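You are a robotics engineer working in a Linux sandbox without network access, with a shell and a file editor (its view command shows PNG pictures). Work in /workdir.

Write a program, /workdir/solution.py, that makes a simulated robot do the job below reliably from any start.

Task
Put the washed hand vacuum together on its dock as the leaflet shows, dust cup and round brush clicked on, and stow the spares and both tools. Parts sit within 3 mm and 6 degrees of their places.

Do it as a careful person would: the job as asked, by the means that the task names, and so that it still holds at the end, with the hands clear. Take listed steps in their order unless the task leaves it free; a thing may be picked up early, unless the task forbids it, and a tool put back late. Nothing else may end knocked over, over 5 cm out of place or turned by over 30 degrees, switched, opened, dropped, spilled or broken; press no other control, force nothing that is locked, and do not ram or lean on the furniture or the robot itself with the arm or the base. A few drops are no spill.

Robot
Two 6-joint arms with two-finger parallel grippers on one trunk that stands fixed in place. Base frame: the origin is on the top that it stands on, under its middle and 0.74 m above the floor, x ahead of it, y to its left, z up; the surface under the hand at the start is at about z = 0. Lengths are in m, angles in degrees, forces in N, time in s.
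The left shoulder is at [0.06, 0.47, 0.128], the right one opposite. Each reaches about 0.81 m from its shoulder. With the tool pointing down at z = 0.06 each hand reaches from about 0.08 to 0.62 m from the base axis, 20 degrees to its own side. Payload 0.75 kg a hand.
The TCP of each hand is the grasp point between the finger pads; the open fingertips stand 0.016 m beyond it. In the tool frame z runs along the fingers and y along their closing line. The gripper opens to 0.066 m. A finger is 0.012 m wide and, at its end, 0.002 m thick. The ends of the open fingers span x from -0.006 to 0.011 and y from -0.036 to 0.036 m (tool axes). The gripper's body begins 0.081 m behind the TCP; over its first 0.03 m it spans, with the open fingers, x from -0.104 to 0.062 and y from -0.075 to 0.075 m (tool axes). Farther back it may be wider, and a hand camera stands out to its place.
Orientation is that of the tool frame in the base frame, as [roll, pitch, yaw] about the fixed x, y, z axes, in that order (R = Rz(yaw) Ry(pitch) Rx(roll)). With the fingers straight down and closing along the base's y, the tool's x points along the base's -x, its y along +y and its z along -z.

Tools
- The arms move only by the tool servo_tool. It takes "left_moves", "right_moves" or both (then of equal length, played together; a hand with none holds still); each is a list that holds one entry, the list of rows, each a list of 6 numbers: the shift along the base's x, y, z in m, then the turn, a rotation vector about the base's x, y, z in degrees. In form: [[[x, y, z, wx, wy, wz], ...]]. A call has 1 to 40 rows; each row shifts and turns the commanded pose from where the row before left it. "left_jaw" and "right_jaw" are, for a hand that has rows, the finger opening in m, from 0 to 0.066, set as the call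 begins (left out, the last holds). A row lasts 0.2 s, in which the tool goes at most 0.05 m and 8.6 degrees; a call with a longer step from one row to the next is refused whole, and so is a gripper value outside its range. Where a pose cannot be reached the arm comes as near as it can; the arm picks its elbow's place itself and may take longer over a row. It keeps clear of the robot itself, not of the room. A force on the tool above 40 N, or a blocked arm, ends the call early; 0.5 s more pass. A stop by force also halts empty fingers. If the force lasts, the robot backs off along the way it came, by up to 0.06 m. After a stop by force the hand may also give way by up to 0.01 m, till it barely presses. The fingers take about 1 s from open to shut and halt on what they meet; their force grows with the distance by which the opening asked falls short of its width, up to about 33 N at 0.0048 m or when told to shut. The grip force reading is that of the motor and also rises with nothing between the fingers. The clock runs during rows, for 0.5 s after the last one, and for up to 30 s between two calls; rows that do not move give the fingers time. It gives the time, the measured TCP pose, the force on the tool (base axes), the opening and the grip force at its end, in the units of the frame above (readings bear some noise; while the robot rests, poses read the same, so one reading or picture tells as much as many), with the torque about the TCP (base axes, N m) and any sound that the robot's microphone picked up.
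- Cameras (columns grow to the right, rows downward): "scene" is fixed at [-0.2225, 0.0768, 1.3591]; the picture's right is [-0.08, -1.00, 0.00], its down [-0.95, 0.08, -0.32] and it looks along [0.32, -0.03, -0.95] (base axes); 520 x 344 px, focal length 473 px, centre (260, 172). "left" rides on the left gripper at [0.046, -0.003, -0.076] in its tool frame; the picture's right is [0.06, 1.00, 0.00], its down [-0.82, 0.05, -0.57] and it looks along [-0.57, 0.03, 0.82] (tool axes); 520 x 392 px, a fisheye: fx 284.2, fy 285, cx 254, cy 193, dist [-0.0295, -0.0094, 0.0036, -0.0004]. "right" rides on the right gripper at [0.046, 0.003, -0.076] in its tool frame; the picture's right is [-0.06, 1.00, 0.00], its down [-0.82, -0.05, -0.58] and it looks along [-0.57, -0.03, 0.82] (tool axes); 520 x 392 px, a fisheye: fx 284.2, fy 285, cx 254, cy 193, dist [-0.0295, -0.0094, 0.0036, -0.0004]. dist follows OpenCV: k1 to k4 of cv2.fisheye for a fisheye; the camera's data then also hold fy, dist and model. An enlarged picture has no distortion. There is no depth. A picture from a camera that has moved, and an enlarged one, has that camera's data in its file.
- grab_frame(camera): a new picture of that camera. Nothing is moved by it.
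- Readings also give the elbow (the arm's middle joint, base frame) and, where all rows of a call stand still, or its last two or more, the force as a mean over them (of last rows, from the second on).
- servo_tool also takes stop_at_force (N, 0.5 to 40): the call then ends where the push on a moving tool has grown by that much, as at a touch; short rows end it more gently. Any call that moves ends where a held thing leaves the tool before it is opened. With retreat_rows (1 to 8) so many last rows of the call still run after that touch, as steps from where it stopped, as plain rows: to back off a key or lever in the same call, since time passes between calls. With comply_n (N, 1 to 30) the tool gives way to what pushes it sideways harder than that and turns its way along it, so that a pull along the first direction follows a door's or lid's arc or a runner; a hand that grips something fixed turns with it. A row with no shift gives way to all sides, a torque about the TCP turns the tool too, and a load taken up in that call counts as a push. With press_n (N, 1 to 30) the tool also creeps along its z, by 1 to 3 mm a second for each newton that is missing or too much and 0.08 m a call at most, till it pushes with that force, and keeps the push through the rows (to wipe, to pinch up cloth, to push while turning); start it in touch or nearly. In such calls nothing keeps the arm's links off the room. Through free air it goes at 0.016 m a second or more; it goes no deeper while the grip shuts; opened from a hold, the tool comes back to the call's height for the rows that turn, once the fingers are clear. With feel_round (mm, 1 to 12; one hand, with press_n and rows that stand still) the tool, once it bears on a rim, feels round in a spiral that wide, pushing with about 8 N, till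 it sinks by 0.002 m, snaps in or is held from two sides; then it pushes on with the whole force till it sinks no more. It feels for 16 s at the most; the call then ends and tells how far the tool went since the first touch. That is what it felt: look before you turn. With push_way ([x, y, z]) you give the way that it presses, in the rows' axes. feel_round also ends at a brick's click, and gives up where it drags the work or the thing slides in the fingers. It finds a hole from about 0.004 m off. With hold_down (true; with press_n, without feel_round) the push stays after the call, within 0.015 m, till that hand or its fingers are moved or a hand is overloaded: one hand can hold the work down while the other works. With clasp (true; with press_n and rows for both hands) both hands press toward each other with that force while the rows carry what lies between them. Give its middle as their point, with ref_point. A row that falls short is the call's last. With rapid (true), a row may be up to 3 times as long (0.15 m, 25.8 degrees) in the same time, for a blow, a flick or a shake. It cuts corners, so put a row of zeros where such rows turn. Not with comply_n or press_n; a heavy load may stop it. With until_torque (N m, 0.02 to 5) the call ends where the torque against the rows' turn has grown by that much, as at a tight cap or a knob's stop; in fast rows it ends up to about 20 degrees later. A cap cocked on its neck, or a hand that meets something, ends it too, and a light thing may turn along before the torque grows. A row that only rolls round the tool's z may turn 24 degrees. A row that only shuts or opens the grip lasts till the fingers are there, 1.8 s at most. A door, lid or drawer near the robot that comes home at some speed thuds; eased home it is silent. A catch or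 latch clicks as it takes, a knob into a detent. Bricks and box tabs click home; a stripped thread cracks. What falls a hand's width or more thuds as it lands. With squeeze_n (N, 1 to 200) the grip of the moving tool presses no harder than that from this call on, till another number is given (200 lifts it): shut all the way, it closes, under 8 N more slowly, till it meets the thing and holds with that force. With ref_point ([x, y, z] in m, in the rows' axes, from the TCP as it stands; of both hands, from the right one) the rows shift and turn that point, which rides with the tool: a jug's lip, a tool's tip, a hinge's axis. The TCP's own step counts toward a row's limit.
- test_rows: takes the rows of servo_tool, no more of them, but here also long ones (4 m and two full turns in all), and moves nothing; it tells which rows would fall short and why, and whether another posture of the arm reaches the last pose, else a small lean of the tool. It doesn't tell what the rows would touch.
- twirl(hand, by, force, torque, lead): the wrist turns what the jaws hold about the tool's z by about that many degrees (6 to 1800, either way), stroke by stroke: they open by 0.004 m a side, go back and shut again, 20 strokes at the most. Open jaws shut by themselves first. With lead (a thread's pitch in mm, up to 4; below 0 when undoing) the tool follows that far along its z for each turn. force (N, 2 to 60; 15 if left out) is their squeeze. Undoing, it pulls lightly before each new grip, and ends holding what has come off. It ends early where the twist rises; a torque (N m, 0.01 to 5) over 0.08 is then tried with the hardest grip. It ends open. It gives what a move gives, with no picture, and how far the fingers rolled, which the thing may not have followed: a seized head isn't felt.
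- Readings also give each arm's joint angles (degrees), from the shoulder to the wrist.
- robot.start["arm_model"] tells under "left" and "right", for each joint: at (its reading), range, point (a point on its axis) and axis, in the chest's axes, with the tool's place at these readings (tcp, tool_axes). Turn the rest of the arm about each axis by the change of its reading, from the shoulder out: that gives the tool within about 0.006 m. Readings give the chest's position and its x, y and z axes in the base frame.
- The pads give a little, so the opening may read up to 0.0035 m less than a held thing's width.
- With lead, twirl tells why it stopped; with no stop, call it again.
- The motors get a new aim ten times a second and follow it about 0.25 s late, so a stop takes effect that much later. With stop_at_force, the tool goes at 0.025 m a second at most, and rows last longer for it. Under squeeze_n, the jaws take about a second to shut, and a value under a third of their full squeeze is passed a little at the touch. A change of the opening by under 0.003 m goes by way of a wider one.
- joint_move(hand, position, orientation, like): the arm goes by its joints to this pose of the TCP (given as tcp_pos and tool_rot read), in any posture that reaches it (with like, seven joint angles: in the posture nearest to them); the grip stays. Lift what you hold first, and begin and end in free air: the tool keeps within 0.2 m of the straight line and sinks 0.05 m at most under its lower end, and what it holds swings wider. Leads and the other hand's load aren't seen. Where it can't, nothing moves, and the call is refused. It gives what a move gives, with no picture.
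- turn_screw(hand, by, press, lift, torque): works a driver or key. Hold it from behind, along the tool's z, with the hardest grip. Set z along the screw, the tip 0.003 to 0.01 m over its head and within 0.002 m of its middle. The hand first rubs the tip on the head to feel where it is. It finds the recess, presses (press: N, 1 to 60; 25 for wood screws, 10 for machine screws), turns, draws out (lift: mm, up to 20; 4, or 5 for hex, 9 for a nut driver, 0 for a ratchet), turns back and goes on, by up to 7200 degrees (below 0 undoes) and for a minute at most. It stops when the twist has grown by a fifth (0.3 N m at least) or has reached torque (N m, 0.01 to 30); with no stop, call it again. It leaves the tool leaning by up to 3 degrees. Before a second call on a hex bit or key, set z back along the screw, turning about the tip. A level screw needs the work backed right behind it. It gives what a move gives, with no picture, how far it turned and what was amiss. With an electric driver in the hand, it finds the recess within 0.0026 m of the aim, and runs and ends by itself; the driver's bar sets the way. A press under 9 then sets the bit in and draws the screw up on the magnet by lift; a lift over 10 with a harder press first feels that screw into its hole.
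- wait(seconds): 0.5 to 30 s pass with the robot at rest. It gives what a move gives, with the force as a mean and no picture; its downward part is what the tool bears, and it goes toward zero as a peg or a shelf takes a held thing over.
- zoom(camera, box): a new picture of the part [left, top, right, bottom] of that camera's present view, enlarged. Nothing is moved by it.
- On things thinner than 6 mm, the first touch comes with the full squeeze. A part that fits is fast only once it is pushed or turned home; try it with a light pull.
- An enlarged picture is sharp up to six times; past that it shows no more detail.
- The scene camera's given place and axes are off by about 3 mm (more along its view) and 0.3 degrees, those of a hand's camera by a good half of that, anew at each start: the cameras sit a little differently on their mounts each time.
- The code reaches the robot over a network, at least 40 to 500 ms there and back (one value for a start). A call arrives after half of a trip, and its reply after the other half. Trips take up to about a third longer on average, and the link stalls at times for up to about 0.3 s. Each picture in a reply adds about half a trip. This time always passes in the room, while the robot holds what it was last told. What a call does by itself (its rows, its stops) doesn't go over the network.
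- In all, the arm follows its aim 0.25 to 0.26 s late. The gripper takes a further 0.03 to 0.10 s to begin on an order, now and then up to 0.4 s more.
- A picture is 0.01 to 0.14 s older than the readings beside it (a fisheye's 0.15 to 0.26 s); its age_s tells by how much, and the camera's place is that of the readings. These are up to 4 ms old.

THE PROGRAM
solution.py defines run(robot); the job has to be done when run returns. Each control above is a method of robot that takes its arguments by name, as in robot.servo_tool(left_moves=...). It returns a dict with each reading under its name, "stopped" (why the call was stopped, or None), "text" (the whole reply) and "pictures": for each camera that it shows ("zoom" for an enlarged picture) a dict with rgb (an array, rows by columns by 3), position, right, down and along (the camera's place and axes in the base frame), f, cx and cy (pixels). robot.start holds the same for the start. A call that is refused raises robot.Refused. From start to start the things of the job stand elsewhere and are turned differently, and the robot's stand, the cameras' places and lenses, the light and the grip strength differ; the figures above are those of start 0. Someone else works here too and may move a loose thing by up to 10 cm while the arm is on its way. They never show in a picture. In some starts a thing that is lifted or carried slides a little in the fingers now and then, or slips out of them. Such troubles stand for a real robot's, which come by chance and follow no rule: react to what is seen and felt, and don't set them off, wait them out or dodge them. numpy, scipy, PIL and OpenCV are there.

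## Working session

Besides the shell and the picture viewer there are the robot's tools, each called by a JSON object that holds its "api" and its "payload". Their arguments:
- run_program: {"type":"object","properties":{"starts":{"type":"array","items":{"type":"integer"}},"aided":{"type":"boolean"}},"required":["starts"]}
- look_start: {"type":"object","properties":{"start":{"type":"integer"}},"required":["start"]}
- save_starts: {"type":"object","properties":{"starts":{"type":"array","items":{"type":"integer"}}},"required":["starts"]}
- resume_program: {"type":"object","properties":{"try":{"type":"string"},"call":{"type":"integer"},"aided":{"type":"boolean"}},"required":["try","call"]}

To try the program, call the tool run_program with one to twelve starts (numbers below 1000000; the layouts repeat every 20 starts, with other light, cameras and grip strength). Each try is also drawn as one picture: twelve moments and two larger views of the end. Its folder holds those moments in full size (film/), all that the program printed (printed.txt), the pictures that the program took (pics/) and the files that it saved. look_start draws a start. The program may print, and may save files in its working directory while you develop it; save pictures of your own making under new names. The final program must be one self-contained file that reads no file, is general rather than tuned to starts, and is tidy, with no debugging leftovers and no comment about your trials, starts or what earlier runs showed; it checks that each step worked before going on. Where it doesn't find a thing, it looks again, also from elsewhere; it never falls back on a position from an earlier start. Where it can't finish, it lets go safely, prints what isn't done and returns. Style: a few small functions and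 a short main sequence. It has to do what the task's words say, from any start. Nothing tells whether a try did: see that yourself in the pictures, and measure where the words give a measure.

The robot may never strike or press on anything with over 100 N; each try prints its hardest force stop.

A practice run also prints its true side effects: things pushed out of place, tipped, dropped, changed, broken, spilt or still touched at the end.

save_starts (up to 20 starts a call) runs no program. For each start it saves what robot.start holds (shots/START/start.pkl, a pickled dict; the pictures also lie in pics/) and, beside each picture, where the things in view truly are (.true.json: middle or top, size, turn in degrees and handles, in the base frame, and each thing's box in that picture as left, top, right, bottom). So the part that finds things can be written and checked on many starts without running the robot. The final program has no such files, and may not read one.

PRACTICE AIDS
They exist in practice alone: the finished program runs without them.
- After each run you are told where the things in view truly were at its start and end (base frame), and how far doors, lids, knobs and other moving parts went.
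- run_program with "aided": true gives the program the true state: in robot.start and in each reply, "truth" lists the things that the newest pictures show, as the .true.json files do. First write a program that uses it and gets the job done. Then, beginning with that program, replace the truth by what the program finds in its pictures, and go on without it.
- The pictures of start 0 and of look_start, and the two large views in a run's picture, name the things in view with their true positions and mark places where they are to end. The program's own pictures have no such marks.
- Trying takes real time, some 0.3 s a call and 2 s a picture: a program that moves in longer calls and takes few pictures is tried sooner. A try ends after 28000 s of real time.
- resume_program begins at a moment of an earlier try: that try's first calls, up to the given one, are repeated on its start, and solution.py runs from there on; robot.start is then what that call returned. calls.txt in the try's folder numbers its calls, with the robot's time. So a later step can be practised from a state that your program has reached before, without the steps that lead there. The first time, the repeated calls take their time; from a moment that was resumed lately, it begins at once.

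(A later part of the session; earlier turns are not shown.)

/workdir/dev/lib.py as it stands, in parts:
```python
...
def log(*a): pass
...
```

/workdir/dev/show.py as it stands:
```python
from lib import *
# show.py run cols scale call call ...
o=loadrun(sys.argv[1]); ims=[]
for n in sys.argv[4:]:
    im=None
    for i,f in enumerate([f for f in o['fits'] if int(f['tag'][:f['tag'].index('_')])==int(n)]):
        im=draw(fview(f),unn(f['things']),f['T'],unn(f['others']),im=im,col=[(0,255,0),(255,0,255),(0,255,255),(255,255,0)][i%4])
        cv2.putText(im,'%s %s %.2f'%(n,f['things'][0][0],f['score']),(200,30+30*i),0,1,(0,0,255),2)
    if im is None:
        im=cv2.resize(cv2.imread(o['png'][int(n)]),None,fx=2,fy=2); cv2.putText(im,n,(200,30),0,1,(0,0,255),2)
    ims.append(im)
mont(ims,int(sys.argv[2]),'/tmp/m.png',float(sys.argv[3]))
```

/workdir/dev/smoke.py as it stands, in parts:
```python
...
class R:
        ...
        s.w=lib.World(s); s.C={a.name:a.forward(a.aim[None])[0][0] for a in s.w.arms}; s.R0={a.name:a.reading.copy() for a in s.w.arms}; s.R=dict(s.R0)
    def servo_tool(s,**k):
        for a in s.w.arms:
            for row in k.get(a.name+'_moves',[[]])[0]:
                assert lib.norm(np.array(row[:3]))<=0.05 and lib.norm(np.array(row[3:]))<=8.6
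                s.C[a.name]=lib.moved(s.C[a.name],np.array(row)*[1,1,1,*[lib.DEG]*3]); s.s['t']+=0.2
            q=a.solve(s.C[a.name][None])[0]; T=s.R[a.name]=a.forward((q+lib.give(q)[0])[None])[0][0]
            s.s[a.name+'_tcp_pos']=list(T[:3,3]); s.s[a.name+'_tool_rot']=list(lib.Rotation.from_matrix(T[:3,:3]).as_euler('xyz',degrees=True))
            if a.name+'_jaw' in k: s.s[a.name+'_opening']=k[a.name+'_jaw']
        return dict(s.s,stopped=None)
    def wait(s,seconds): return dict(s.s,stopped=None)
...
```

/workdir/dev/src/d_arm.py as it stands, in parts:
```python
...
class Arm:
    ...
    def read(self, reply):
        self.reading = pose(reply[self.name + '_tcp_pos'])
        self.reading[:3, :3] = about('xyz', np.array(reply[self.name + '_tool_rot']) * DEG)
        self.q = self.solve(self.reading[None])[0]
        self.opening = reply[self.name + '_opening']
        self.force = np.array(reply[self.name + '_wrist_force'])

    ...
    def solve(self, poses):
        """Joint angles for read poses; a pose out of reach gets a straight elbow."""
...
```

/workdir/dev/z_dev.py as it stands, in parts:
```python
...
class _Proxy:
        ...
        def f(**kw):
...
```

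```bash
cd /workdir/dev; python - <<'E'
s=open('smoke.py').read()
s=s.replace('''    def servo_tool(s,**k):
''','''    def servo_tool(s,**k):
        import inspect; F={f.function:f.frame.f_locals for f in inspect.stack(0)}
        heard='snap' if 'lower' in F and 'seat' in F and F['seat']['step'].clicks and F['lower']['height']<-0.005 else None
''')
s=s.replace("            q=a.solve(","            if 'lower' in F and F['lower']['height']<-0.001: continue\n            q=a.solve(")
s=s.replace("=k[a.name+'_jaw']\n        return dict(s.s,stopped=None)","=k[a.name+'_jaw'] or F['take']['hold'].width\n        return dict(s.s,stopped=None,heard=heard)")
open('smoke.py','w').write(s)
E
time python smoke.py 7 4; grep -E "=====|staged|TROUBLE" /tmp/smoke/log.txt | head -40
```

```text
motor the motor does not go in
motor the motor does not go in
motor the motor does not go in
motor the motor does not go in
battery the battery does not go in
battery the battery does not go in
battery the battery does not go in
battery the battery does not go in
crevice the crevice does not go in
crevice the crevice does not go in
crevice the crevice does not go in
crevice the crevice does not go in
upholstery the upholstery does not go in
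upholstery the upholstery does not go in
upholstery the upholstery does not go in
upholstery the upholstery does not go in
[False, False, False, False, False, False, False, True, False, False]
calls 4502 sim 2826 real 27 cpu 27
motor the motor does not go in
motor the motor does not go in
motor the motor does not go in
motor the motor does not go in
battery the battery does not go in
battery the battery does not go in
battery the battery does not go in
battery the battery does not go in
crevice the crevice does not go in
crevice the crevice does not go in
crevice the crevice does not go in
crevice the crevice does not go in
[False, False, False, False, False, False, False, True, False, True]
calls 3133 sim 2133 real 21 cpu 46
4 t7 ===== motor 0.01 left 0.05 10.00
256 t159 TROUBLE the motor does not go in
278 t188 ===== motor 0.01 left 0.05 10.00
528 t339 TROUBLE the motor does not go in
550 t368 ===== motor 0.01 left 0.05 10.00
800 t519 TROUBLE the motor does not go in
822 t548 ===== motor 0.01 left 0.05 10.00
1072 t699 TROUBLE the motor does not go in
1094 t729 ===== battery 0.78 right 0.04 20.00
1282 t847 TROUBLE the battery does not go in
1302 t870 ===== battery 0.78 right 0.04 20.00
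1488 t986 TROUBLE the battery does not go in
1508 t1009 ===== battery 0.78 right 0.04 20.00
1694 t1125 TROUBLE the battery does not go in
1714 t1149 ===== battery 0.78 right 0.04 20.00
1900 t1265 TROUBLE the battery does not go in
1920 t1288 ===== filter 0.26 right 0.03 10.00
2007 t1351 ===== crevice 2.99 right 0.01 30.00
2259 t1518 TROUBLE the crevice does not go in
2262 t1519 TROUBLE2 the pose is out of reach
2265 t1529 ===== crevice 2.99 right 0.01 30.00
2525 t1700 TROUBLE the crevice does not go in
2528 t1701 TROUBLE2 the pose is out of reach
2531 t1711 ===== crevice 2.99 right 0.01 30.00
2791 t1882 TROUBLE the crevice does not go in
2794 t1883 TROUBLE2 the pose is out of reach
2797 t1893 ===== crevice 2.99 right 0.01 30.00
3057 t2064 TROUBLE the crevice does not go in
3060 t2065 TROUBLE2 the pose is out of reach
3063 t2075 ===== upholstery 0.41 left 0.02 10.00
real	0m48.616s
user	0m45.367s
sys	0m0.820s
```

{"api": "run_program", "payload": {"starts": [7,2,14], "aided": true}}

```text
start 7: the program ran to its end; ended at 755 s after 431 calls; force stops 0; side effects: vac cup is still touched; picture: runs/014_start7/film.png
truly, at the start (base frame, m): charging dock middle [0.345, 0.02, 0.026], turned -91.0 degrees; motor unit middle [0.477, 0.181, 0.067], turned -154.0 degrees; scent disc middle [0.384, 0.269, 0.006], turned -24.0 degrees; pleated filter middle [0.264, 0.256, 0.028], turned -69.0 degrees; mesh guard middle [0.164, 0.089, 0.026], turned 160.0 degrees; spare battery middle [0.222, -0.334, 0.031], turned -35.0 degrees; pleated filter middle [0.173, -0.037, 0.028], turned 155.0 degrees; crevice tool middle [0.249, -0.027, 0.058], turned 89.0 degrees; upholstery tool middle [0.384, -0.18, 0.03], turned -13.0 degrees; dust cup middle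 [0.535, 0.331, 0.053], turned 59.0 degrees; round dusting brush middle [0.399, -0.27, 0.028], turned -89.0 degrees; leaflet middle [0.633, -0.01, 0.133], turned -90.0 degrees
truly, at the end (base frame, m): charging dock middle [0.345, 0.02, 0.026], turned -91.0 degrees; motor unit middle [0.345, 0.02, 0.075], turned 176.0 degrees; pleated filter middle [0.349, 0.141, 0.036], turned -76.0 degrees; mesh guard middle [0.346, 0.018, 0.167], turned -166.0 degrees; spare battery middle [0.347, 0.085, 0.039], turned 89.0 degrees; crevice tool middle [0.344, -0.044, 0.09], turned 89.0 degrees; upholstery tool middle [0.343, -0.096, 0.062], turned 89.0 degrees; dust cup middle [0.197, 0.524, 0.058], turned 125.0 degrees; round dusting brush middle [0.399, -0.27, 0.028], turned -89.0 degrees
cup the motor is not where it was
[True, True, True, True, False, False, True, True, True, True]
calls 431 sim 754 real 867 cpu 40

start 2: the program ran to its end; ended at 568 s after 440 calls; force stops 0; side effects: none; picture: runs/014_start2/film.png
truly, at the start (base frame, m): charging dock middle [0.352, 0.112, 0.026], turned -87.0 degrees; motor unit middle [0.218, 0.276, 0.067], turned 2.0 degrees; scent disc middle [0.378, -0.139, 0.006], turned 21.0 degrees; pleated filter middle [0.375, 0.309, 0.028], turned -118.0 degrees; mesh guard middle [0.225, 0.182, 0.026], turned 108.0 degrees; spare battery middle [0.241, 0.102, 0.031], turned 34.0 degrees; pleated filter middle [0.472, 0.191, 0.028], turned 76.0 degrees; crevice tool middle [0.129, -0.019, 0.058], turned -68.0 degrees; upholstery tool middle [0.253, -0.004, 0.03], turned 0.0 degrees; dust cup middle [0.503, 0.443, 0.053], turned 11.0 degrees; round dusting brush middle [0.454, -0.211, 0.028], turned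 -12.0 degrees; leaflet middle [0.618, 0.103, 0.133], turned -89.0 degrees
truly, at the end (base frame, m): charging dock middle [0.352, 0.112, 0.026], turned -87.0 degrees; motor unit middle [0.353, 0.112, 0.075], turned 4.0 degrees; scent disc middle [0.352, 0.111, 0.123], turned 24.0 degrees; pleated filter middle [0.375, 0.309, 0.028], turned -118.0 degrees; mesh guard middle [0.225, 0.182, 0.026], turned 108.0 degrees; spare battery middle [0.35, 0.177, 0.039], turned -87.0 degrees; pleated filter middle [0.346, 0.233, 0.036], turned 46.0 degrees; crevice tool middle [0.355, 0.048, 0.09], turned -87.0 degrees; upholstery tool middle [0.359, -0.003, 0.062], turned 93.0 degrees; dust cup middle [0.503, 0.443, 0.053], turned 11.0 degrees; round dusting brush middle [0.454, -0.211, 0.028], turned -12.0 degrees
disc the disc slipped out of the fingers
disc the disc is not where it was
disc the disc is not where it was
disc the disc is not where it was
[True, False, False, False, False, False, True, True, True, True]
calls 440 sim 568 real 672 cpu 33

start 14: the program ran to its end; ended at 864 s after 700 calls; force stops 0; side effects: none; picture: runs/014_start14/film.png
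truly, at the start (base frame, m): charging dock middle [0.314, -0.01, 0.026], turned -89.0 degrees; motor unit middle [0.327, 0.21, 0.067], turned 145.0 degrees; pleated filter middle [0.184, 0.426, 0.028], turned -39.0 degrees; mesh guard middle [0.14, 0.048, 0.026], turned -107.0 degrees; spare battery middle [0.42, -0.042, 0.031], turned -46.0 degrees; pleated filter middle [0.114, 0.114, 0.028], turned -19.0 degrees; crevice tool middle [0.53, -0.233, 0.058], turned 13.0 degrees; upholstery tool middle [0.233, -0.255, 0.03], turned 0.0 degrees; dust cup middle [0.287, 0.332, 0.053], turned 130.0 degrees; round dusting brush middle [0.415, -0.19, 0.028], turned 93.0 degrees; leaflet middle [0.572, 0.029, 0.133], turned -92.0 degrees
truly, at the end (base frame, m): charging dock middle [0.314, -0.01, 0.026], turned -89.0 degrees; motor unit middle [0.314, -0.011, 0.075], turned 138.0 degrees; scent disc middle [0.189, -0.059, 0.006], turned 91.0 degrees; pleated filter middle [0.184, 0.426, 0.028], turned -39.0 degrees; mesh guard middle [0.14, 0.048, 0.026], turned -107.0 degrees; spare battery middle [0.313, 0.056, 0.039], turned -89.0 degrees; pleated filter middle [0.312, 0.111, 0.036], turned 3.0 degrees; crevice tool middle [0.315, -0.073, 0.09], turned 90.0 degrees; upholstery tool middle [0.317, -0.125, 0.062], turned 91.0 degrees; dust cup middle [0.287, 0.332, 0.053], turned 130.0 degrees; round dusting brush middle [0.415, -0.19, 0.028], turned 93.0 degrees
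disc the disc is not where it was
disc the disc does not go in
disc the disc does not go in
disc the disc does not go in
[True, False, False, False, False, False, True, True, True, True]
calls 700 sim 864 real 1042 cpu 57
```

```bash
cd /workdir/runs; grep -vE "follow|^[0-9]+ t[0-9]+ way" 014_start7/log.txt | cut -c1-190 | awk '/===== guard/{g=1} /===== cup/{g=0} /===== battery/{exit} !g' | sed 's/  */ /g' | head -190
```

```text
4 t9 ===== motor 0.01 left 0.05 10.00
7 t16 sight left motor 0.62 356 [ 2.78 8.74 -1.93 2.03 -0.13 0.88] [0.24 0.21 0.24 0.11 0.14 1.99]
8 t18 at [-3.4 0.65 35.13 -0.36 -0.03 -0.33] motor xyz [477, 181, 67] yaw -154.0 tilt 0 foot 0
9 t18 sight left motor 0.68 327 [ 0.03 0.48 -0.11 -0.03 -0.05 -0.09] [0.21 0.18 0.17 0.09 0.1 1.57]
10 t21 at [-2.59 -0.33 11.55 -0.1 0.36 -0.05] motor xyz [477, 181, 67] yaw -154.0 tilt 0 foot 0
11 t21 sight left motor 0.68 321 [-0.23 0.22 0.21 -0.05 -0.01 0.47] [0.18 0.15 0.12 0.08 0.09 1.27]
12 t23 at [-0.33 -0.25 0.24 0. 0.11 -0.18] motor xyz [477, 181, 67] yaw -154.0 tilt 0 foot 0
13 t23 sight left motor 0.68 321 [ 0.26 -0.17 -0.13 -0.03 -0. 0.3 ] [0.16 0.14 0.09 0.07 0.08 1.1 ]
13 t23 at [-0.6 -0.14 0.38 0.03 0.11 -0.48] motor xyz [477, 181, 67] yaw -154.0 tilt 0 foot 0
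14 t26 closed 53.70 [-0.6 0.06 -0.52 0.03 0.11 -0.38] [ 2.2 -1. 9. ]
16 t28 grip 0.69 319 [ 0.07 -0.05 0.58 -0.01 -0. 0.18] [0.16 0.14 0.09 0.07 0.08 1.37]
16 t28 lifted 53.70 [-1.01 0.36 -0.95 -0.12 -0.12 -0.55] motor xyz [476, 182, 100] yaw -154.0 tilt 1 foot 33
18 t32 sight left dock 0.97 81 [ 4.09 -0.15 -0.73 -0.01 -0.67 -2.69] [0.52 0.52 1.1 0.75 1. 0.2 ]
18 t32 viewpoint (15, 0, 0.04, 0) 0.80 0.80
20 t38 sight right dock 0.68 409 [ 4.14 4.06 6.35 2.42 1.26 -2.95] [0.15 0.18 0.18 0.1 0.19 0.06]
23 t42 grip 0.64 317 [ 0.29 0.43 -0.13 -0.02 0.01 0.22] [0.17 0.16 0.09 0.08 0.08 1.41]
23 t42 sight left dock 0.94 71 [-0.09 0.11 -0.2 -0. -0.04 -0.04] [0.43 0.49 0.9 0.64 0.88 0.2 ]
24 t42 sight right dock 0.72 218 [ 0.15 1.08 0.88 0.28 0.07 -0.01] [0.08 0.23 0.11 0.05 0.11 0.04]
24 t42 watch 0.58 112 [ 0.11 -0.19 0.34 0.94 -0.14 0.7 ] [0.2 0.64 0.27 0.68 0.23 1.89] ray [ 0.23 0.89 -0.4 ]
27 t47 grip 0.65 319 [-0.12 -0.29 0.06 -0. -0.1 0.26] [0.17 0.16 0.09 0.08 0.08 1.38]
27 t47 sight left dock 0.94 71 [ 0.01 -0.03 -0.08 0.12 -0.04 0.07] [0.28 0.41 0.72 0.51 0.51 0.2 ]
28 t47 sight right dock 0.69 219 [ 0.29 -1.39 -0.7 -0.35 0. -0.07] [0.08 0.22 0.11 0.04 0.11 0.04]
28 t47 watch 0.58 114 [-0.05 -0.38 0.19 0.44 -0.08 0.19] [0.22 0.68 0.31 0.59 0.2 1.87] ray [ 0.22 0.88 -0.43]
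28 t47 over [-1.82 -0.69 30.58 0.3 0.14 0.34] motor xyz [344, 19, 105] yaw 176.0 tilt 0 foot 38
33 t56 lined [ 0.19 -0.03 27.27 -0.06 -0.05 0.15]
34 t58 down 23.27 [-1.05 0.15 23.97 -0.07 0.16 -0.29] [-3.2 4.3 -4.2]
35 t60 down 19.27 [-0.77 0.34 20.67 -0.02 0.07 -0.27] [ 2.4 -1.4 0.4]
36 t61 down 15.67 [-0.67 0.26 17.27 -0.11 0.02 -0.27] [ 1.9 -3. 0.7]
37 t63 down 12.27 [-0.87 0.14 13.77 -0.02 0.07 -0.17] [ 1.2 -1.3 1.1]
38 t65 down 8.77 [-0.29 -0.46 10.67 0.03 -0.01 -0.16] [ 1.5 -2.6 0. ]
39 t66 down 5.67 [-0.31 0.23 6.77 0.12 0.04 0.14] [ 1. -2. -0.6]
40 t68 down 1.77 [-0.68 0.64 2.47 0.03 0.22 0.21] [ 2.5 -2.5 0.3]
41 t70 down -2.23 [-0.28 -0.24 0.97 -0.11 0.03 -0.17] [ 2.5 -3.3 9.5]
42 t71 down -4.03 [ 0.98 -2.55 0.97 -0.59 -0.34 -0.14] [ 4. -5.9 12.9]
43 t71 grip 0.65 275 [-1.78 3.39 -0. 1.74 0.89 0.59] [0.25 0.28 0.09 0.13 0.12 1.39]
43 t71 sight left dock 0.92 65 [-0. 0.1 -0.02 0.15 0.01 -0.08] [0.29 0.38 0.57 0.31 0.62 0.22]
44 t71 sight right dock 0.62 256 [ 0.08 -0.23 -0.09 -0.06 0.07 -0.03] [0.06 0.14 0.08 0.04 0.09 0.03]
44 t71 watch 0.50 64 [ 0.16 -0.33 -0.79 0.23 -0.23 0.09] [0.38 1.12 0.95 1.15 0.37 2.03] ray [ 0.22 0.83 -0.51]
44 t71 in? [-0.64 0.47 0.15 1.06 0.38 0.55] [ 4. -5.9 12.9] motor xyz [345, 19, 75] yaw 176.0 tilt 1 foot 8
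46 t77 opened [ 0.1 0. 0. -0.04 -0.13 0.02]
49 t80 sight right dock 0.62 259 [-0.05 -0.11 0.14 0. -0. 0.01] [0.06 0.14 0.08 0.04 0.09 0.03]
49 t80 watch 0.53 62 [-0.56 0.28 -0.17 0.36 -0.13 0.25] [0.42 1.22 0.91 1.24 0.39 2.74] ray [ 0.22 0.83 -0.51]
49 t80 END [-0.56 0.28 -0.17 0.36 -0.13 0.25] motor xyz [345, 20, 75] yaw 176.0 tilt 0 foot 8
52 t91 ===== disc 0.35 left 0.03 10.00
55 t97 sight left disc 0.86 81 [-2.89 -1.09 -2.6 0.32 0.74 0.08] [0.38 0.36 0.92 1.34 1.27 2.47]
56 t99 at [-4.09 0.97 35.78 -0.16 -0.04 -0.32] disc xyz [384, 269, 6] yaw -24.0 tilt 0 foot 0
57 t99 sight left disc 0.88 80 [-0.48 -0.18 1.11 0.26 0.26 0.17] [0.32 0.27 0.6 1.01 0.96 2.45]
58 t102 at [-2.16 0.32 11.96 -0.3 -0.13 0.01] disc xyz [384, 269, 6] yaw -24.0 tilt 0 foot 0
59 t102 sight left disc 0.87 80 [-0.11 0.37 0.85 -0.17 0.26 0.18] [0.26 0.21 0.41 0.76 0.73 2.34]
61 t106 at [-0.91 -0.44 -0.2 0.11 0.06 -0. ] disc xyz [384, 269, 6] yaw -24.0 tilt 0 foot 0
62 t106 sight left disc 0.84 80 [-0.03 -0.31 0.16 -0.08 -0.07 0.25] [0.23 0.19 0.33 0.64 0.61 2.25]
62 t106 at [-0.86 -0.17 -0.37 0.19 0.13 -0.25] disc xyz [384, 269, 6] yaw -24.0 tilt 0 foot 0
63 t108 closed 22.70 [ 0.04 -0.67 -0.07 -0.01 0.04 -0.16] [-3.9 2.7 0.2]
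65 t110 grip 0.76 63 [ 0.22 0.04 0.35 0.03 -0.19 0.02] [0.3 0.26 0.45 0.9 0.85 1.95]
65 t110 lifted 22.70 [ 0.22 0.67 -0.46 -0.2 -0.15 -0.15] disc xyz [384, 270, 47] yaw -25.0 tilt 0 foot 41
67 t115 sight left dock 0.64 324 [ 6.43 1.15 0.61 0.1 -1.47 -0.17] [0.17 0.29 0.32 0.12 0.08 0.12]
67 t115 viewpoint (0, 0, 0.04, 0) 0.53 0.53
69 t121 sight right dock 0.62 731 [-4.93 2.13 -0.59 0.17 -0.11 0.68] [0.16 0.21 0.19 0.1 0.1 0.1 ]
71 t123 grip 0.73 64 [-0.43 0.45 -0.56 0.18 0.16 0.08] [0.23 0.32 0.45 0.86 0.87 1.95]
71 t123 sight left motor 0.57 213 [-0.81 0.99 -0.04 0.34 0.26 -0.03] [0.55 0.58 0.31 0.27 0.26 0.54]
72 t123 sight right motor 0.63 235 [-0.93 0.02 0.43 0.11 0.25 0.01] [0.25 0.29 0.1 0.09 0.09 0.25]
72 t123 watch 0.71 45 [ 0.32 1.8 1.02 0.04 -0.76 0.12] [0.53 0.77 0.4 0.61 0.55 2.44] ray [ 0.46 0.79 -0.39]
74 t126 grip 0.73 64 [ 0.12 -0.11 0.2 0.08 0.24 0.02] [0.23 0.33 0.45 0.86 0.87 1.95]
74 t126 sight left motor 0.53 225 [ 0.01 1.1 1.22 0.11 0.04 -0.22] [0.54 0.56 0.28 0.26 0.25 1.45]
75 t126 sight right motor 0.66 220 [-0.4 -0.4 0.46 -0.04 0.16 -0.05] [0.18 0.27 0.11 0.1 0.08 0.32]
75 t126 watch 0.68 44 [ 0.76 2.06 0.14 0.32 -0.34 0.28] [0.54 0.77 0.45 0.61 0.58 2.72] ray [ 0.46 0.78 -0.42]
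75 t126 over [ 0.41 -1.1 32.11 0.18 -0.08 0.39] disc xyz [345, 19, 155] yaw -48.0 tilt 0 foot 149
78 t133 lined [ 0.31 -0.32 25.71 0.13 0.21 -0.06]
79 t135 down 21.71 [-0.27 -0.18 21.11 -0.04 -0.1 0.08] [ 7.1 -11.6 3.2]
80 t136 down 17.71 [-0.4 -1.17 20.99 -0.54 -0.04 0.03] [ 1. -1.7 5.9]
81 t138 down 15.99 [-0.11 -1.85 21.09 -0.75 -0.27 -0.04] [ 2.3 -4.8 14.5]
82 t138 grip 0.69 46 [ 0.45 -0.81 -0.36 -1.32 -0.6 -0.03] [0.48 0.75 0.83 1.3 1.17 1.97]
82 t138 sight left motor 0.57 215 [ 0.74 0.82 1.17 0.52 -0.28 -0.18] [0.46 0.46 0.24 0.22 0.22 1.6 ]
83 t138 sight right motor 0.64 229 [-0.01 -0.34 -0.28 0.33 0.25 -0.24] [0.18 0.26 0.11 0.11 0.07 0.38]
83 t138 watch 0.75 23 [-0.89 1.44 1.87 1.22 -0.12 0.07] [1.04 1.55 0.87 0.74 0.9 2.88] ray [ 0.45 0.76 -0.47]
83 t138 in? [-0.63 -0.89 21.44 -1.53 -0.55 0.16] [ 2.3 -4.8 14.5] disc xyz [345, 18, 145] yaw -48.0 tilt 1 foot 138
85 t143 opened [-0.8 0. 0.3 -0.09 0.18 0.26]
88 t147 sight right motor 0.63 263 [ 0.03 0.13 0.25 -0.3 -0.25 0.25] [0.16 0.24 0.1 0.1 0.07 0.41]
88 t147 watch 0 0 [ 0. 0. 0. -0. -0. 0.] [2. 2. 2. 2. 2. 3.] ray [ 0.43 0.74 -0.52]
88 t147 END [ 0. 0. 0. -0. -0. 0.] disc xyz [345, 19, 123] yaw -48.0 tilt 0 foot 117
91 t158 ===== filter 0.09 left 0.03 20.00
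94 t166 sight left filter 0.64 143 [ 3.54 2.4 -0.29 -0.11 -1.2 0.48] [0.28 0.32 0.57 0.37 0.35 2.55]
95 t168 at [-3.31 5.47 34.92 -0.24 -0.22 0.09] filter xyz [264, 256, 28] yaw -69.0 tilt 0 foot 0 | filter xyz [173, -37, 28] yaw 155.0 tilt 0 foot 0
96 t168 sight left filter 0.65 142 [-0.06 0.18 0.99 -0.05 -0.24 -0.04] [0.22 0.25 0.35 0.29 0.28 2.44]
97 t171 at [-2.29 2.32 11.25 -0.14 -0.06 0.06] filter xyz [264, 256, 28] yaw -69.0 tilt 0 foot 0 | filter xyz [173, -37, 28] yaw 155.0 tilt 0 foot 0
98 t171 sight left filter 0.67 144 [-0.04 0.03 0.26 -0. 0.06 0.21] [0.18 0.2 0.23 0.23 0.23 2.26]
100 t175 at [-0.11 -0.41 -0.41 -0.19 -0.04 -0.08] filter xyz [264, 256, 28] yaw -69.0 tilt 0 foot 0 | filter xyz [173, -37, 28] yaw 155.0 tilt 0 foot 0
101 t175 sight left filter 0.70 143 [-0.15 0.2 0.1 0.04 0.1 -0.16] [0.16 0.17 0.18 0.2 0.2 2.1 ]
101 t175 at [-0.05 -0.57 -0.51 -0.23 -0.14 0.08] filter xyz [264, 256, 28] yaw -69.0 tilt 0 foot 0 | filter xyz [173, -37, 28] yaw 155.0 tilt 0 foot 0
102 t177 closed 26.40 [ 0.75 -0.37 -0.41 -0.13 -0.08 0.37] [-0.8 1.8 0.5]
104 t179 grip 0.76 112 [ 1. -0.19 0.83 -0.04 0.06 -0.16] [0.16 0.17 0.23 0.24 0.25 1.92]
104 t179 lifted 26.40 [-0.29 0.31 -1.22 0.24 0.15 0.48] filter xyz [264, 256, 28] yaw -69.0 tilt 0 foot 0 | filter xyz [173, -37, 67] yaw 155.0 tilt 0 foot 40
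106 t184 sight left dock 0.64 307 [-5.79 0.96 -0.03 0.61 0.88 0.27] [0.32 0.32 0.45 0.1 0.14 0.15]
106 t184 viewpoint (0, -10, 0, 0) 0.28 0.28
108 t189 sight right dock 0.66 617 [ 2.96 -1.02 -0.06 -0.07 -0.14 -0.15] [0.14 0.26 0.15 0.08 0.09 0.09]
110 t192 grip 0.79 111 [-0.05 0.26 -0.82 0.2 0.18 0.01] [0.15 0.17 0.23 0.24 0.25 1.92]
110 t192 sight left motor 0.57 185 [-0.04 1.05 0.1 0.29 0.07 -0. ] [0.58 0.67 0.42 0.3 0.27 0.42]
111 t192 sight right motor 0.72 224 [-0.66 -0.07 0.04 0.08 0.1 0.04] [0.29 0.36 0.09 0.11 0.11 0.26]
111 t192 watch 0.67 128 [ 0.6 1.74 0.29 0.87 -0.12 -0.31] [0.19 0.26 0.09 0.39 0.29 2.45] ray [ 0.5 0.84 -0.23]
113 t195 grip 0.79 111 [ 0.06 -0.15 0.5 -0.01 -0.05 -0.12] [0.15 0.17 0.23 0.25 0.25 1.92]
113 t195 sight left motor 0.60 195 [-0.1 1.99 0.85 0.55 0.02 -0.21] [0.64 0.81 0.38 0.37 0.31 1.48]
114 t195 sight right motor 0.75 218 [-0. 0.04 0.02 0.01 0.05 0.01] [0.27 0.33 0.09 0.12 0.1 0.35]
114 t195 watch 0.65 128 [ 0.5 1.7 0.48 0.92 -0.17 0.24] [0.19 0.25 0.1 0.4 0.28 2.77] ray [ 0.5 0.83 -0.26]
114 t195 over [-0.63 0.11 20.65 0.1 0.01 0.1 ] filter xyz [264, 256, 28] yaw -69.0 tilt 0 foot 0 | filter xyz [344, 20, 177] yaw 149.0 tilt 0 foot 150
117 t202 lined [-0.29 -0.33 13.55 -0.16 0.08 0.13]
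118 t203 down 9.55 [ 0.31 -1.34 9.45 -0.16 -0.15 -0.19] [ 1.4 -0.7 3.6]
119 t205 down 5.55 [-0.03 -0.86 7.75 -0.08 -0.1 -0.3 ] [ 1.5 -3.2 2. ]
120 t206 down 2.75 [ 0.23 -0.38 4.95 0.01 -0.05 -0.3 ] [ 3. -4.6 2.9]
121 t208 down -0.05 [ 0.95 -0.32 3.45 -0.03 -0.18 -0.26] [ 3.5 -4.8 1.5]
122 t208 grip 0.73 93 [ 0.1 0.35 -0.36 0.08 -0.14 -0.14] [0.19 0.22 0.23 0.29 0.29 1.93]
122 t208 sight left motor 0.56 211 [ 0.01 1.09 0.3 0.1 -0.13 -0.42] [0.56 0.57 0.3 0.27 0.27 1.64]
123 t208 sight right motor 0.73 210 [-0.14 0.21 0.18 0.04 0.07 0.04] [0.23 0.32 0.1 0.13 0.09 0.41]
123 t208 watch 0.68 95 [ 0.7 2.11 -0.19 0.39 -0.21 -0.1 ] [0.28 0.34 0.12 0.38 0.33 2.83] ray [ 0.5 0.8 -0.33]
123 t208 in? [ 1.11 -0.21 3.15 0.14 -0.25 0.03] [ 3.5 -4.8 1.5] filter xyz [264, 256, 28] yaw -69.0 tilt 0 foot 0 | filter xyz [346, 19, 160] yaw 149.0 tilt 0 foot 132
126 t213 grip 0.78 110 [-0.24 -0.24 -0.04 -0.12 0.14 -0.02] [0.15 0.17 0.23 0.25 0.26 1.92]
126 t213 sight left motor 0.59 184 [-0.38 1.57 0.6 0.63 0.08 -0.23] [0.7 0.9 0.41 0.42 0.33 1.76]
127 t213 sight right motor 0.74 226 [ 0.34 0.13 -0.17 -0.04 -0.1 0.03] [0.27 0.34 0.08 0.11 0.1 0.46]
127 t213 watch 0.67 128 [ 0.67 1.78 0.6 1.01 -0.07 0.25] [0.19 0.25 0.09 0.38 0.28 2.88] ray [ 0.51 0.82 -0.24]
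127 t213 over [ 1.12 0.47 21.8 -0.19 0.01 0.4 ] filter xyz [264, 256, 28] yaw -69.0 tilt 0 foot 0 | filter xyz [346, 20, 178] yaw 149.0 tilt 0 foot 151
132 t223 lined [ 0.16 -0.31 14.1 -0.06 -0.03 0.23]
133 t224 down 10.10 [ 0.38 -0.92 11.2 -0.28 -0.05 0.2 ] [ 5.7 -8.5 2.6]
134 t226 down 6.20 [ 0.82 -0.6 7.4 -0.15 -0.31 -0.29] [ 3.5 -6.2 2.5]
135 t228 down 2.40 [ 1.08 -0.86 1.9 -0.11 0.05 0.3 ] [0.1 1. 2.1]
136 t229 down -1.60 [ 0.1 -0.67 -0.1 -0.11 0.04 -0.2 ] [ 5.8 -9.2 2.4]
137 t231 down -5.10 [ 0.7 -1.13 0. -0.5 -0.29 -0.15] [ 5.5 -8. 6. ]
138 t231 grip 0.73 79 [ 0.05 0.57 0.09 -0.05 -0.33 -0.11] [0.23 0.27 0.24 0.32 0.32 1.95]
138 t231 sight left motor 0.57 219 [ 0.45 0.92 0.62 -0.06 -0.2 -0.35] [0.47 0.52 0.29 0.25 0.23 1.7 ]
139 t231 sight right motor 0.71 199 [-0.33 -0.45 0.12 0.02 0.08 -0.03] [0.23 0.32 0.1 0.12 0.09 0.5 ]
139 t231 watch 0.63 71 [ 0.76 2.54 0.09 0.54 -0.21 -0.24] [0.34 0.43 0.13 0.44 0.39 2.92] ray [ 0.5 0.8 -0.34]
139 t231 in? [ 0.45 -0.78 0.15 -0.25 -0.44 0.1 ] [ 5.5 -8. 6. ] filter xyz [264, 256, 28] yaw -69.0 tilt 0 foot 0 | filter xyz [345, 19, 156] yaw 148.0 tilt 0 foot 129
141 t236 opened [-1.3 0.8 0.3 -0.05 0.08 -0.04]
144 t240 sight right motor 0.73 197 [ 0.04 -0.02 -0.11 -0.02 0. 0.03] [0.23 0.32 0.1 0.12 0.1 0.53]
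144 t240 watch 0.73 106 [ 0.79 1.49 -0.55 0.01 -0.04 -0.02] [0.25 0.37 0.06 0.23 0.21 2.85] ray [ 0.49 0.8 -0.33]
144 t240 END [ 0.79 1.49 -0.55 0.01 -0.04 -0.02] filter xyz [264, 256, 28] yaw -69.0 tilt 0 foot 0 | filter xyz [344, 19, 156] yaw 148.0 tilt 0 foot 129
198 t338 ===== cup 1.58 left 0.02 30.00
201 t343 sight left cup 0.46 211 [-6.59 -4.08 -0.09 -0.06 1.38 -0.65] [0.37 0.3 0.52 0.22 0.23 2.43]
202 t346 at [-7.51 3.54 33.28 0.11 0.15 0. ] cup xyz [535, 331, 53] yaw 59.0 tilt 0 foot 0
203 t346 sight left cup 0.45 277 [-0.76 0.14 -0.01 -0.05 0.23 -0.25] [0.26 0.18 0.3 0.14 0.19 2.2 ]
204 t348 at [-2.73 2.24 10.86 0.17 -0.09 -0.14] cup xyz [535, 331, 53] yaw 59.0 tilt 0 foot 0
205 t348 sight left cup 0.46 309 [-0.23 -0.52 -0.22 -0.07 -0.07 0.21] [0.2 0.14 0.19 0.12 0.17 1.94]
208 t354 at [-0.45 -0.26 -0.41 -0.09 0.3 0. ] cup xyz [535, 331, 53] yaw 59.0 tilt 0 foot 0
209 t354 sight left cup 0.44 320 [ 0.17 -0.02 0.38 -0.01 -0.15 0.26] [0.18 0.12 0.15 0.12 0.17 1.7 ]
209 t354 at [-0.35 -0.24 -0.78 -0.08 0.45 -0.26] cup xyz [535, 331, 53] yaw 59.0 tilt 0 foot 0
210 t356 closed 21.60 [ 0.25 -0.54 0.12 -0.19 0.27 -0.35] [-2.2 1.1 0.8]
212 t358 grip 0.42 286 [-0.42 -0.09 0.08 -0.03 -0.15 0.15] [0.19 0.13 0.17 0.14 0.2 1.76]
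212 t358 lifted 21.60 [ 0.49 0.6 -0.25 -0.56 -0.28 -0.26] cup xyz [533, 330, 93] yaw 58.0 tilt 0 foot 40
214 t364 sight left dock 0.62 138 [12.15 2.38 -1.8 0.47 -1.33 1.55] [1.48 1.54 2.57 0.16 0.39 0.54]
214 t364 viewpoint (0, -10, 0, 0) 0.25 0.25
216 t369 sight right dock 0.54 605 [ 1.93 0.66 -0.65 0.12 -0.26 -0.16] [0.18 0.31 0.21 0.09 0.09 0.12]
218 t372 grip 0.48 289 [-0.25 0.17 -0.33 0.31 0.25 -0.27] [0.14 0.16 0.17 0.17 0.14 1.74]
218 t372 sight left motor 0 0 [ 0. 0. 0. -0. 0. 0.] [4.07 4.11 3.04 0.66 0.75 0.83]
219 t372 sight right motor 0 0 [ 0. 0. 0. -0. 0. 0.] [1.39 1.35 1.01 0.31 0.31 0.32]
219 t372 TROUBLE the motor is not where it was
220 t372 TROUBLE2 the pose is out of reach
225 t387 MOVED cup [ 30.1 7.61 -19.56 10.38 -28.25 1.5 ] 27
226 t387 MOVED cup [0. 0. 0. 0. 0. 0.] 28
```

View /workdir/runs/014_start7/film.png

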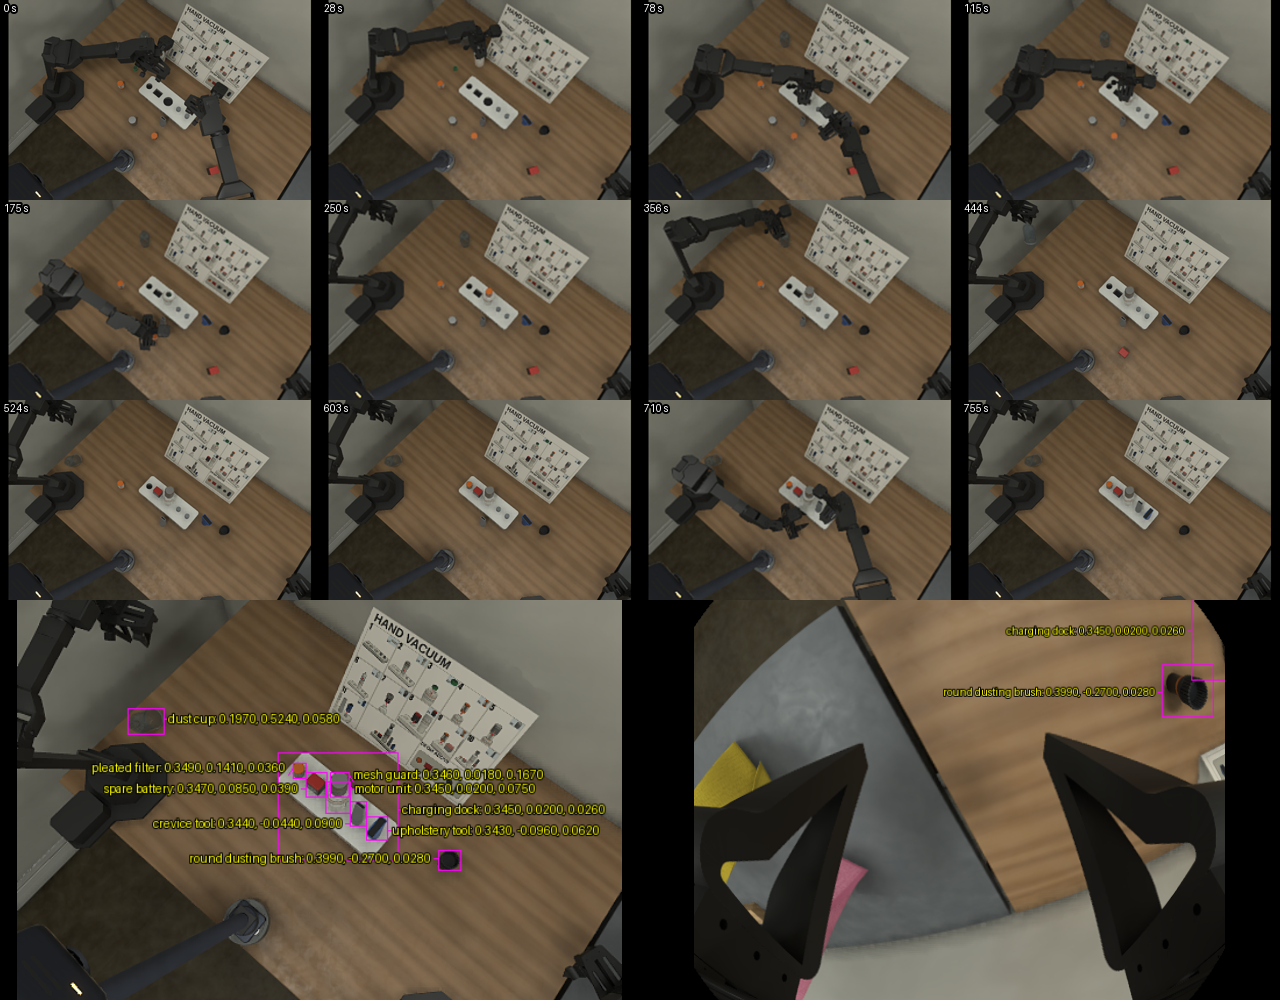

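```bash
cd /workdir/dev; cat > lg <<'E'
#!/bin/bash
# lg RUN:START from to [pattern]
r=${1%:*}; s=${1#*:}; f=/workdir/runs/$(printf %03d $r)_start$s/log.txt
awk -v a=${2:-0} -v b=${3:-99999} '$1+0>=a && $1+0<=b' $f | grep -E "${4:-.}" | grep -vE "${5:-follow| way }" | sed -E 's/  +/ /g; s/\[ /[/g; s/ \]/]/g; s/ t[0-9]+ / /; s/([0-9]\.[0-9])[0-9]([] ])/\1\2/3g' | sed -E '/sight|grip|watch/ s/\] \[[^]]*\]/]/' | cut -c1-170
E
chmod +x lg; ./lg 14:2 60 125 | awk '/===== disc/{p=1} p' | head -50; echo; ./lg 14:14 0 150 | awk '/===== disc/{p=1} p' | grep -vE "sight.*motor" | head -60
```

```text
52 ===== disc 0.43 left 0.03 10.00
55 sight left disc 0.80 80 [5.5 -4.13 -3.2 -0.4 -1.0 0.2]
56 at [-4. -0.32 34.38 -0.1 0.4 -0.0] disc xyz [526, 315, 6] yaw 168.0 tilt 0 foot 0
57 sight left disc 0.06 80 [-1.16 -2.0 0.5 0.1 0.0 0.3]
57 TROUBLE the disc is not where it was
62 MOVED disc [83. 20. 0. 0. 0. -1.] 0
62 ===== disc 0.57 left 0.03 10.00
65 sight left disc 0.77 80 [0.12 0.4 0.1 -0.4 -0.8 0.0]
66 at [-4.64 0.57 33.7 0.0 0.3 -0.0] disc xyz [526, 315, 6] yaw 168.0 tilt 0 foot 0
67 sight left disc 0.81 81 [-0.07 0.7 0.8 0.0 -0.1 0.1]
68 at [-1.71 0.06 10.5 0.0 0.0 0.0] disc xyz [526, 315, 6] yaw 168.0 tilt 0 foot 0
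69 sight left disc 0.79 81 [0.48 0.3 -0.0 -0.1 0.0 0.1]
70 at [-0.55 -0.3 -0.54 -0.1 -0.0 -0.2] disc xyz [526, 315, 6] yaw 168.0 tilt 0 foot 0
71 sight left disc 0.72 81 [0.13 0.1 0.3 0.0 -0.0 0.0]
71 at [-0.66 -0.38 -0.8 -0.2 -0.0 -0.2] disc xyz [526, 315, 6] yaw 168.0 tilt 0 foot 0
72 closed 23.00 [-0.56 0.8 -1.1 -0.0 -0.0 -0.2] [-4.1 0.1 5.4]
74 grip 0.70 62 [0.01 1.2 0.1 0.5 0.0 0.1]
74 lifted 23.00 [-0.67 0.5 -1.1 -0.6 0.2 -0.2] disc xyz [527, 317, 47] yaw 169.0 tilt 1 foot 41
76 sight left dock 0.55 393 [-11.48 5.1 3.6 1.4 2.4 -1.3]
76 viewpoint (-15, 0, 0.04, 0) 0.53 0.53
78 sight right dock 0.68 760 [2.26 -4.9 -0.2 0.1 0.5 -0.3]
80 grip 0.68 62 [-0.34 0.4 0.3 0.4 0.3 -0.]
81 watch 0.77 38 [1.09 2.2 1.0 -0.5 -0.4 0.3] ray [0.6 0.6 -0.4]
84 grip 0.67 62 [-0.29 0.2 0.0 0.4 0.3 0.0]
85 watch 0.80 38 [1.42 2.0 0.6 -0.8 -0.1 0.3] ray [0.6 0.6 -0.4]
85 over [0.75 -1.26 34.2 -0.2 0.0 0.1] disc xyz [314, -12, 158] yaw 121.0 tilt 0 foot 151
90 lined [-0.54 0.57 26.4 0.1 0.0 0.0]
91 down 22.48 [-0.7 -0.16 23.6 -0.2 -0.0 -0.2] [1.4 -3.7 3.7]
92 down 18.67 [-0.1 -1.3 23.76 -0.6 -0.0 -0.0] [2.5 -6.7 15.2]
93 grip 0.66 62 [-0.18 0.2 0.0 -0.2 -0.1 0.0]
94 watch 0.77 26 [-0.2 1.16 0.9 -1.0 -0.3 0.1] ray [0.6 0.6 -0.4]
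94 in? [-0.86 0.44 23.7 -1.5 -0.2 0.1] [2.5 -6.7 15.2] disc xyz [313, -12, 147] yaw 121.0 tilt 1 foot 141
96 grip 0.68 63 [0.04 -0.3 -0.0 0.1 0.3 0.1]
97 watch 0.78 39 [1.61 2.1 0.4 -0.5 -0.0 0.3] ray [0.6 0.6 -0.4]
97 over [0.13 -1.6 33.1 0.57 0.4 0.2] disc xyz [313, -12, 156] yaw 121.0 tilt 1 foot 150
99 lined [0.11 0.39 26.4 -0.0 -0.0 -0.0]
100 down 22.49 [0.57 0.6 23.8 0.0 -0.2 0.1] [2.3 -2.9 9.2]
101 down 18.89 [1.72 -0.5 23.5 -0.6 -0.6 0.2] [4.3 -5.6 15.5]
102 grip 0.69 63 [-0.12 0.1 0.2 -0.2 -0.0 0.0]
103 watch 0.78 26 [-0.06 1.3 1.0 -1.2 -0.3 0.1] ray [0.6 0.6 -0.4]
103 in? [-0.21 0.76 23.8 -1.1 -0.9 -0.0] [4.3 -5.6 15.5] disc xyz [314, -11, 147] yaw 121.0 tilt 1 foot 141
105 grip 0.68 63 [0.57 0.1 -0.0 0.2 -0.1 -0.0]
106 watch 0.80 37 [1.61 2.1 0.5 -0.3 0.3 0.3] ray [0.6 0.6 -0.4]
106 over [1.73 -1.09 32.3 0.5 0.0 0.5] disc xyz [315, -12, 156] yaw 121.0 tilt 1 foot 149
108 grip 0.66 62 [-0.42 -0.0 -0.0 0.0 0.2 0.0]
109 watch 0.77 38 [1.43 2.3 0.2 -0.6 -0.2 0.2] ray [0.6 0.6 -0.4]
109 over [0.28 0.57 30.9 0.2 0.4 0.0] disc xyz [314, -10, 154] yaw 121.0 tilt 0 foot 148
112 lined [0.11 0.28 26.2 0.0 0.0 0.0]
113 down 22.23 [0.26 0.2 24.1 -0.1 -0.0 -0.3] [5.3 -7.8 1.6]
114 down 19.12 [0.57 -0.0 23.8 -0.2 -0.3 -0.3] [-1.6 3.4 6.3]
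115 grip 0.69 62 [0.17 0.1 0.0 0.1 0.1 -0.0]
116 watch 0.80 31 [0.84 1.6 0.4 -1.2 -0.5 -0.0] ray [0.6 0.6 -0.4]
116 in? [0.4 0.18 23.9 -0.38 -0.3 -0.5] [-1.6 3.4 6.3] disc xyz [314, -11, 147] yaw 120.0 tilt 1 foot 141
118 grip 0.66 62 [-0.12 0.1 -0.0 -0.1 -0.1 0.0]
119 watch 0.77 37 [1.41 2.2 0.4 -0.7 -0.5 0.1] ray [0.6 0.6 -0.4]
119 over [0.13 -0.17 31.7 0.2 -0.1 -0.0] disc xyz [313, -11, 155] yaw 121.0 tilt 0 foot 149
124 lined [0.15 0.09 24.0 -0.1 0.1 -0.0]
125 down 20.01 [1.13 -1.2 23.4 -0.6 -0.4 -0.0] [3.6 -6.4 12.2]
126 down 18.49 [0.7 -1.3 23.29 -0.6 -0.3 -0.0] [4.7 -5. 15.1]
127 grip 0.70 63 [-0.47 0.0 0.3 0.1 0.0 0.0]
```

```bash
cd /workdir/dev; python show.py 14:14 3 0.6 71 74 93 85 94 103; ./lg 14:2 40 125 | awk '/===== disc/{p=1} p' | grep -vE "sight.*motor" | head -50
```

```text
52 ===== disc 4.71 left 0.03 30.00
55 sight left disc 0.81 79 [1.54 -0.4 0.9 0.4 0.8 0.0]
57 at [-4.64 9.13 31.3 0.1 0.0 0.0] disc xyz [378, -139, 6] yaw 21.0 tilt 0 foot 0
58 sight left disc 0.81 81 [-0.04 0.0 0.5 0.0 0.0 0.2]
59 at [-0.4 2.11 12.21 -0.4 -0.2 -0.] disc xyz [378, -139, 6] yaw 21.0 tilt 0 foot 0
60 sight left disc 0.80 78 [0.42 0.1 0.4 0.0 0.0 0.0]
61 at [-0.44 -0.54 -0.7 0.0 -0.0 -0.0] disc xyz [378, -139, 6] yaw 21.0 tilt 0 foot 0
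62 sight left disc 0.80 80 [0.02 -0.0 0.1 -0.0 -0.0 0.2]
62 at [-0.45 -0.47 -0.9 0.0 -0.0 -0.2] disc xyz [378, -139, 6] yaw 21.0 tilt 0 foot 0
63 closed 23.40 [-0.75 -0.8 -0.9 0.2 0.0 -0.2] [-4.8 9.5 1.4]
65 grip 0.80 66 [-0.03 -0.0 0.2 0.4 -0.2 0.1]
65 lifted 23.40 [-0.2 0.97 -1.2 -0.5 0.0 -0.1] disc xyz [378, -140, 53] yaw 22.0 tilt 1 foot 46
67 sight left dock 0.72 384 [-0.81 0.9 -2.7 0. -0.4 -0.5]
67 viewpoint (0, -10, 0, 0) 0.25 0.25
69 sight right dock 0.71 608 [-1.86 -0.7 -1.3 -0.2 0.1 0.2]
71 grip 0.79 67 [-0.25 -0.0 -0.2 0. -0.0 0.1]
72 watch 0.75 47 [-0.1 2.03 0.3 0.1 -0.4 0.1] ray [0.4 0.8 -0.2]
74 grip 0.80 66 [-0. -0.34 0.1 0.0 -0.0 0.0]
75 watch 0.73 46 [0.23 2.1 -0.0 0.2 -0.6 0.6] ray [0.4 0.8 -0.2]
75 over [0.17 -0.22 33.5 0.0 0.0 0.5] disc xyz [352, 111, 157] yaw 47.0 tilt 1 foot 150
80 lined [0.03 -0.05 26.8 -0.0 -0.1 0.0]
81 down 22.85 [0.65 -0.7 22.6 0.0 -0.1 0.0] [0.6 -0.8 2.9]
82 down 18.85 [1.44 -2.1 22.2 -0.3 -0.4 -0.1] [0.4 -1.9 10.4]
83 down 17.26 [1.87 -2.7 22.3 -0.5 -0.5 -0.1] [-2.5 2.5 6.2]
84 grip 0.81 47 [0.81 -0.1 -0.3 -0.1 -0.3 -0.0]
85 watch 0.73 26 [-0.66 2.5 0.6 0.2 -0.3 0.4] ray [0.4 0.8 -0.3]
85 in? [0.72 -0.94 22.4 -1.0 -0.7 0.2] [-2.5 2.5 6.2] disc xyz [353, 109, 146] yaw 47.0 tilt 1 foot 139
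87 grip 0.80 66 [-0.62 0.3 0.4 0.1 0.2 0.0]
88 watch 0.76 45 [0.22 1.7 0.3 0.5 -0.3 0.8] ray [0.4 0.8 -0.2]
88 over [2.15 -1.12 34.0 0.5 0.0 0.6] disc xyz [354, 110, 157] yaw 46.0 tilt 1 foot 151
91 grip 0.81 67 [-0.35 0.0 -0.0 -0.0 0.1 0.1]
92 watch 0.76 46 [0.23 1.9 -0.0 0.1 -0.7 0.7] ray [0.4 0.8 -0.2]
92 over [-0.32 -0.47 31.8 0.1 0.0 0.5] disc xyz [352, 111, 155] yaw 45.0 tilt 0 foot 149
96 lined [0.17 0.03 26.7 0.1 0.0 0.2]
97 down 22.74 [1.09 -0.8 26.0 -0.3 -0.2 0.0] [0.4 -1.5 3.3]
98 down 21.06 [1.69 -1.3 22.3 -0.3 -0.2 0.0] [0.6 0.1 6.5]
99 down 17.36 [2.77 -2.9 22.2 -0.6 -0.7 -0.0] [3. -2.1 14.1]
100 grip 0.79 49 [0.35 -0.4 -0.4 -0.1 -0.3 -0.0]
101 watch 0.81 25 [-0.54 2.2 0.6 -0.0 -0.4 0.4] ray [0.4 0.8 -0.3]
101 in? [1.24 -1.01 22.1 -1.2 -0.9 0.4] [3. -2.1 14.1] disc xyz [355, 108, 145] yaw 44.0 tilt 1 foot 139
104 grip 0.81 67 [-0.01 0.5 0.3 -0.1 -0.1 0.0]
105 watch 0.78 46 [0.14 1.8 0.2 0.3 -0.4 0.7] ray [0.4 0.8 -0.2]
105 over [0.76 -1.66 32.1 0.2 -0.0 0.3] disc xyz [353, 109, 155] yaw 44.0 tilt 1 foot 149
107 lined [0.38 0.14 25.0 -0.2 0.1 -0.2]
108 down 21.07 [0.51 -1.8 22.4 -0.4 -0.2 -0.0] [2.8 -1.9 8.4]
109 down 17.48 [1.08 -2.5 22.2 -0.7 -0.4 -0.0] [-2.1 3.1 8.]
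110 grip 0.78 48 [0.64 -0.7 -0.3 -0.1 -0.2 -0.0]
111 watch 0.79 26 [-0.73 2.3 0.7 0.1 -0.4 0.3] ray [0.4 0.8 -0.3]
111 in? [0.12 -0.62 22.2 -1.2 -0.2 0.1] [-2.1 3.1 8.] disc xyz [353, 108, 146] yaw 44.0 tilt 1 foot 139
114 grip 0.81 67 [-0.8 0.42 0.1 0.2 0.2 -0.0]
```

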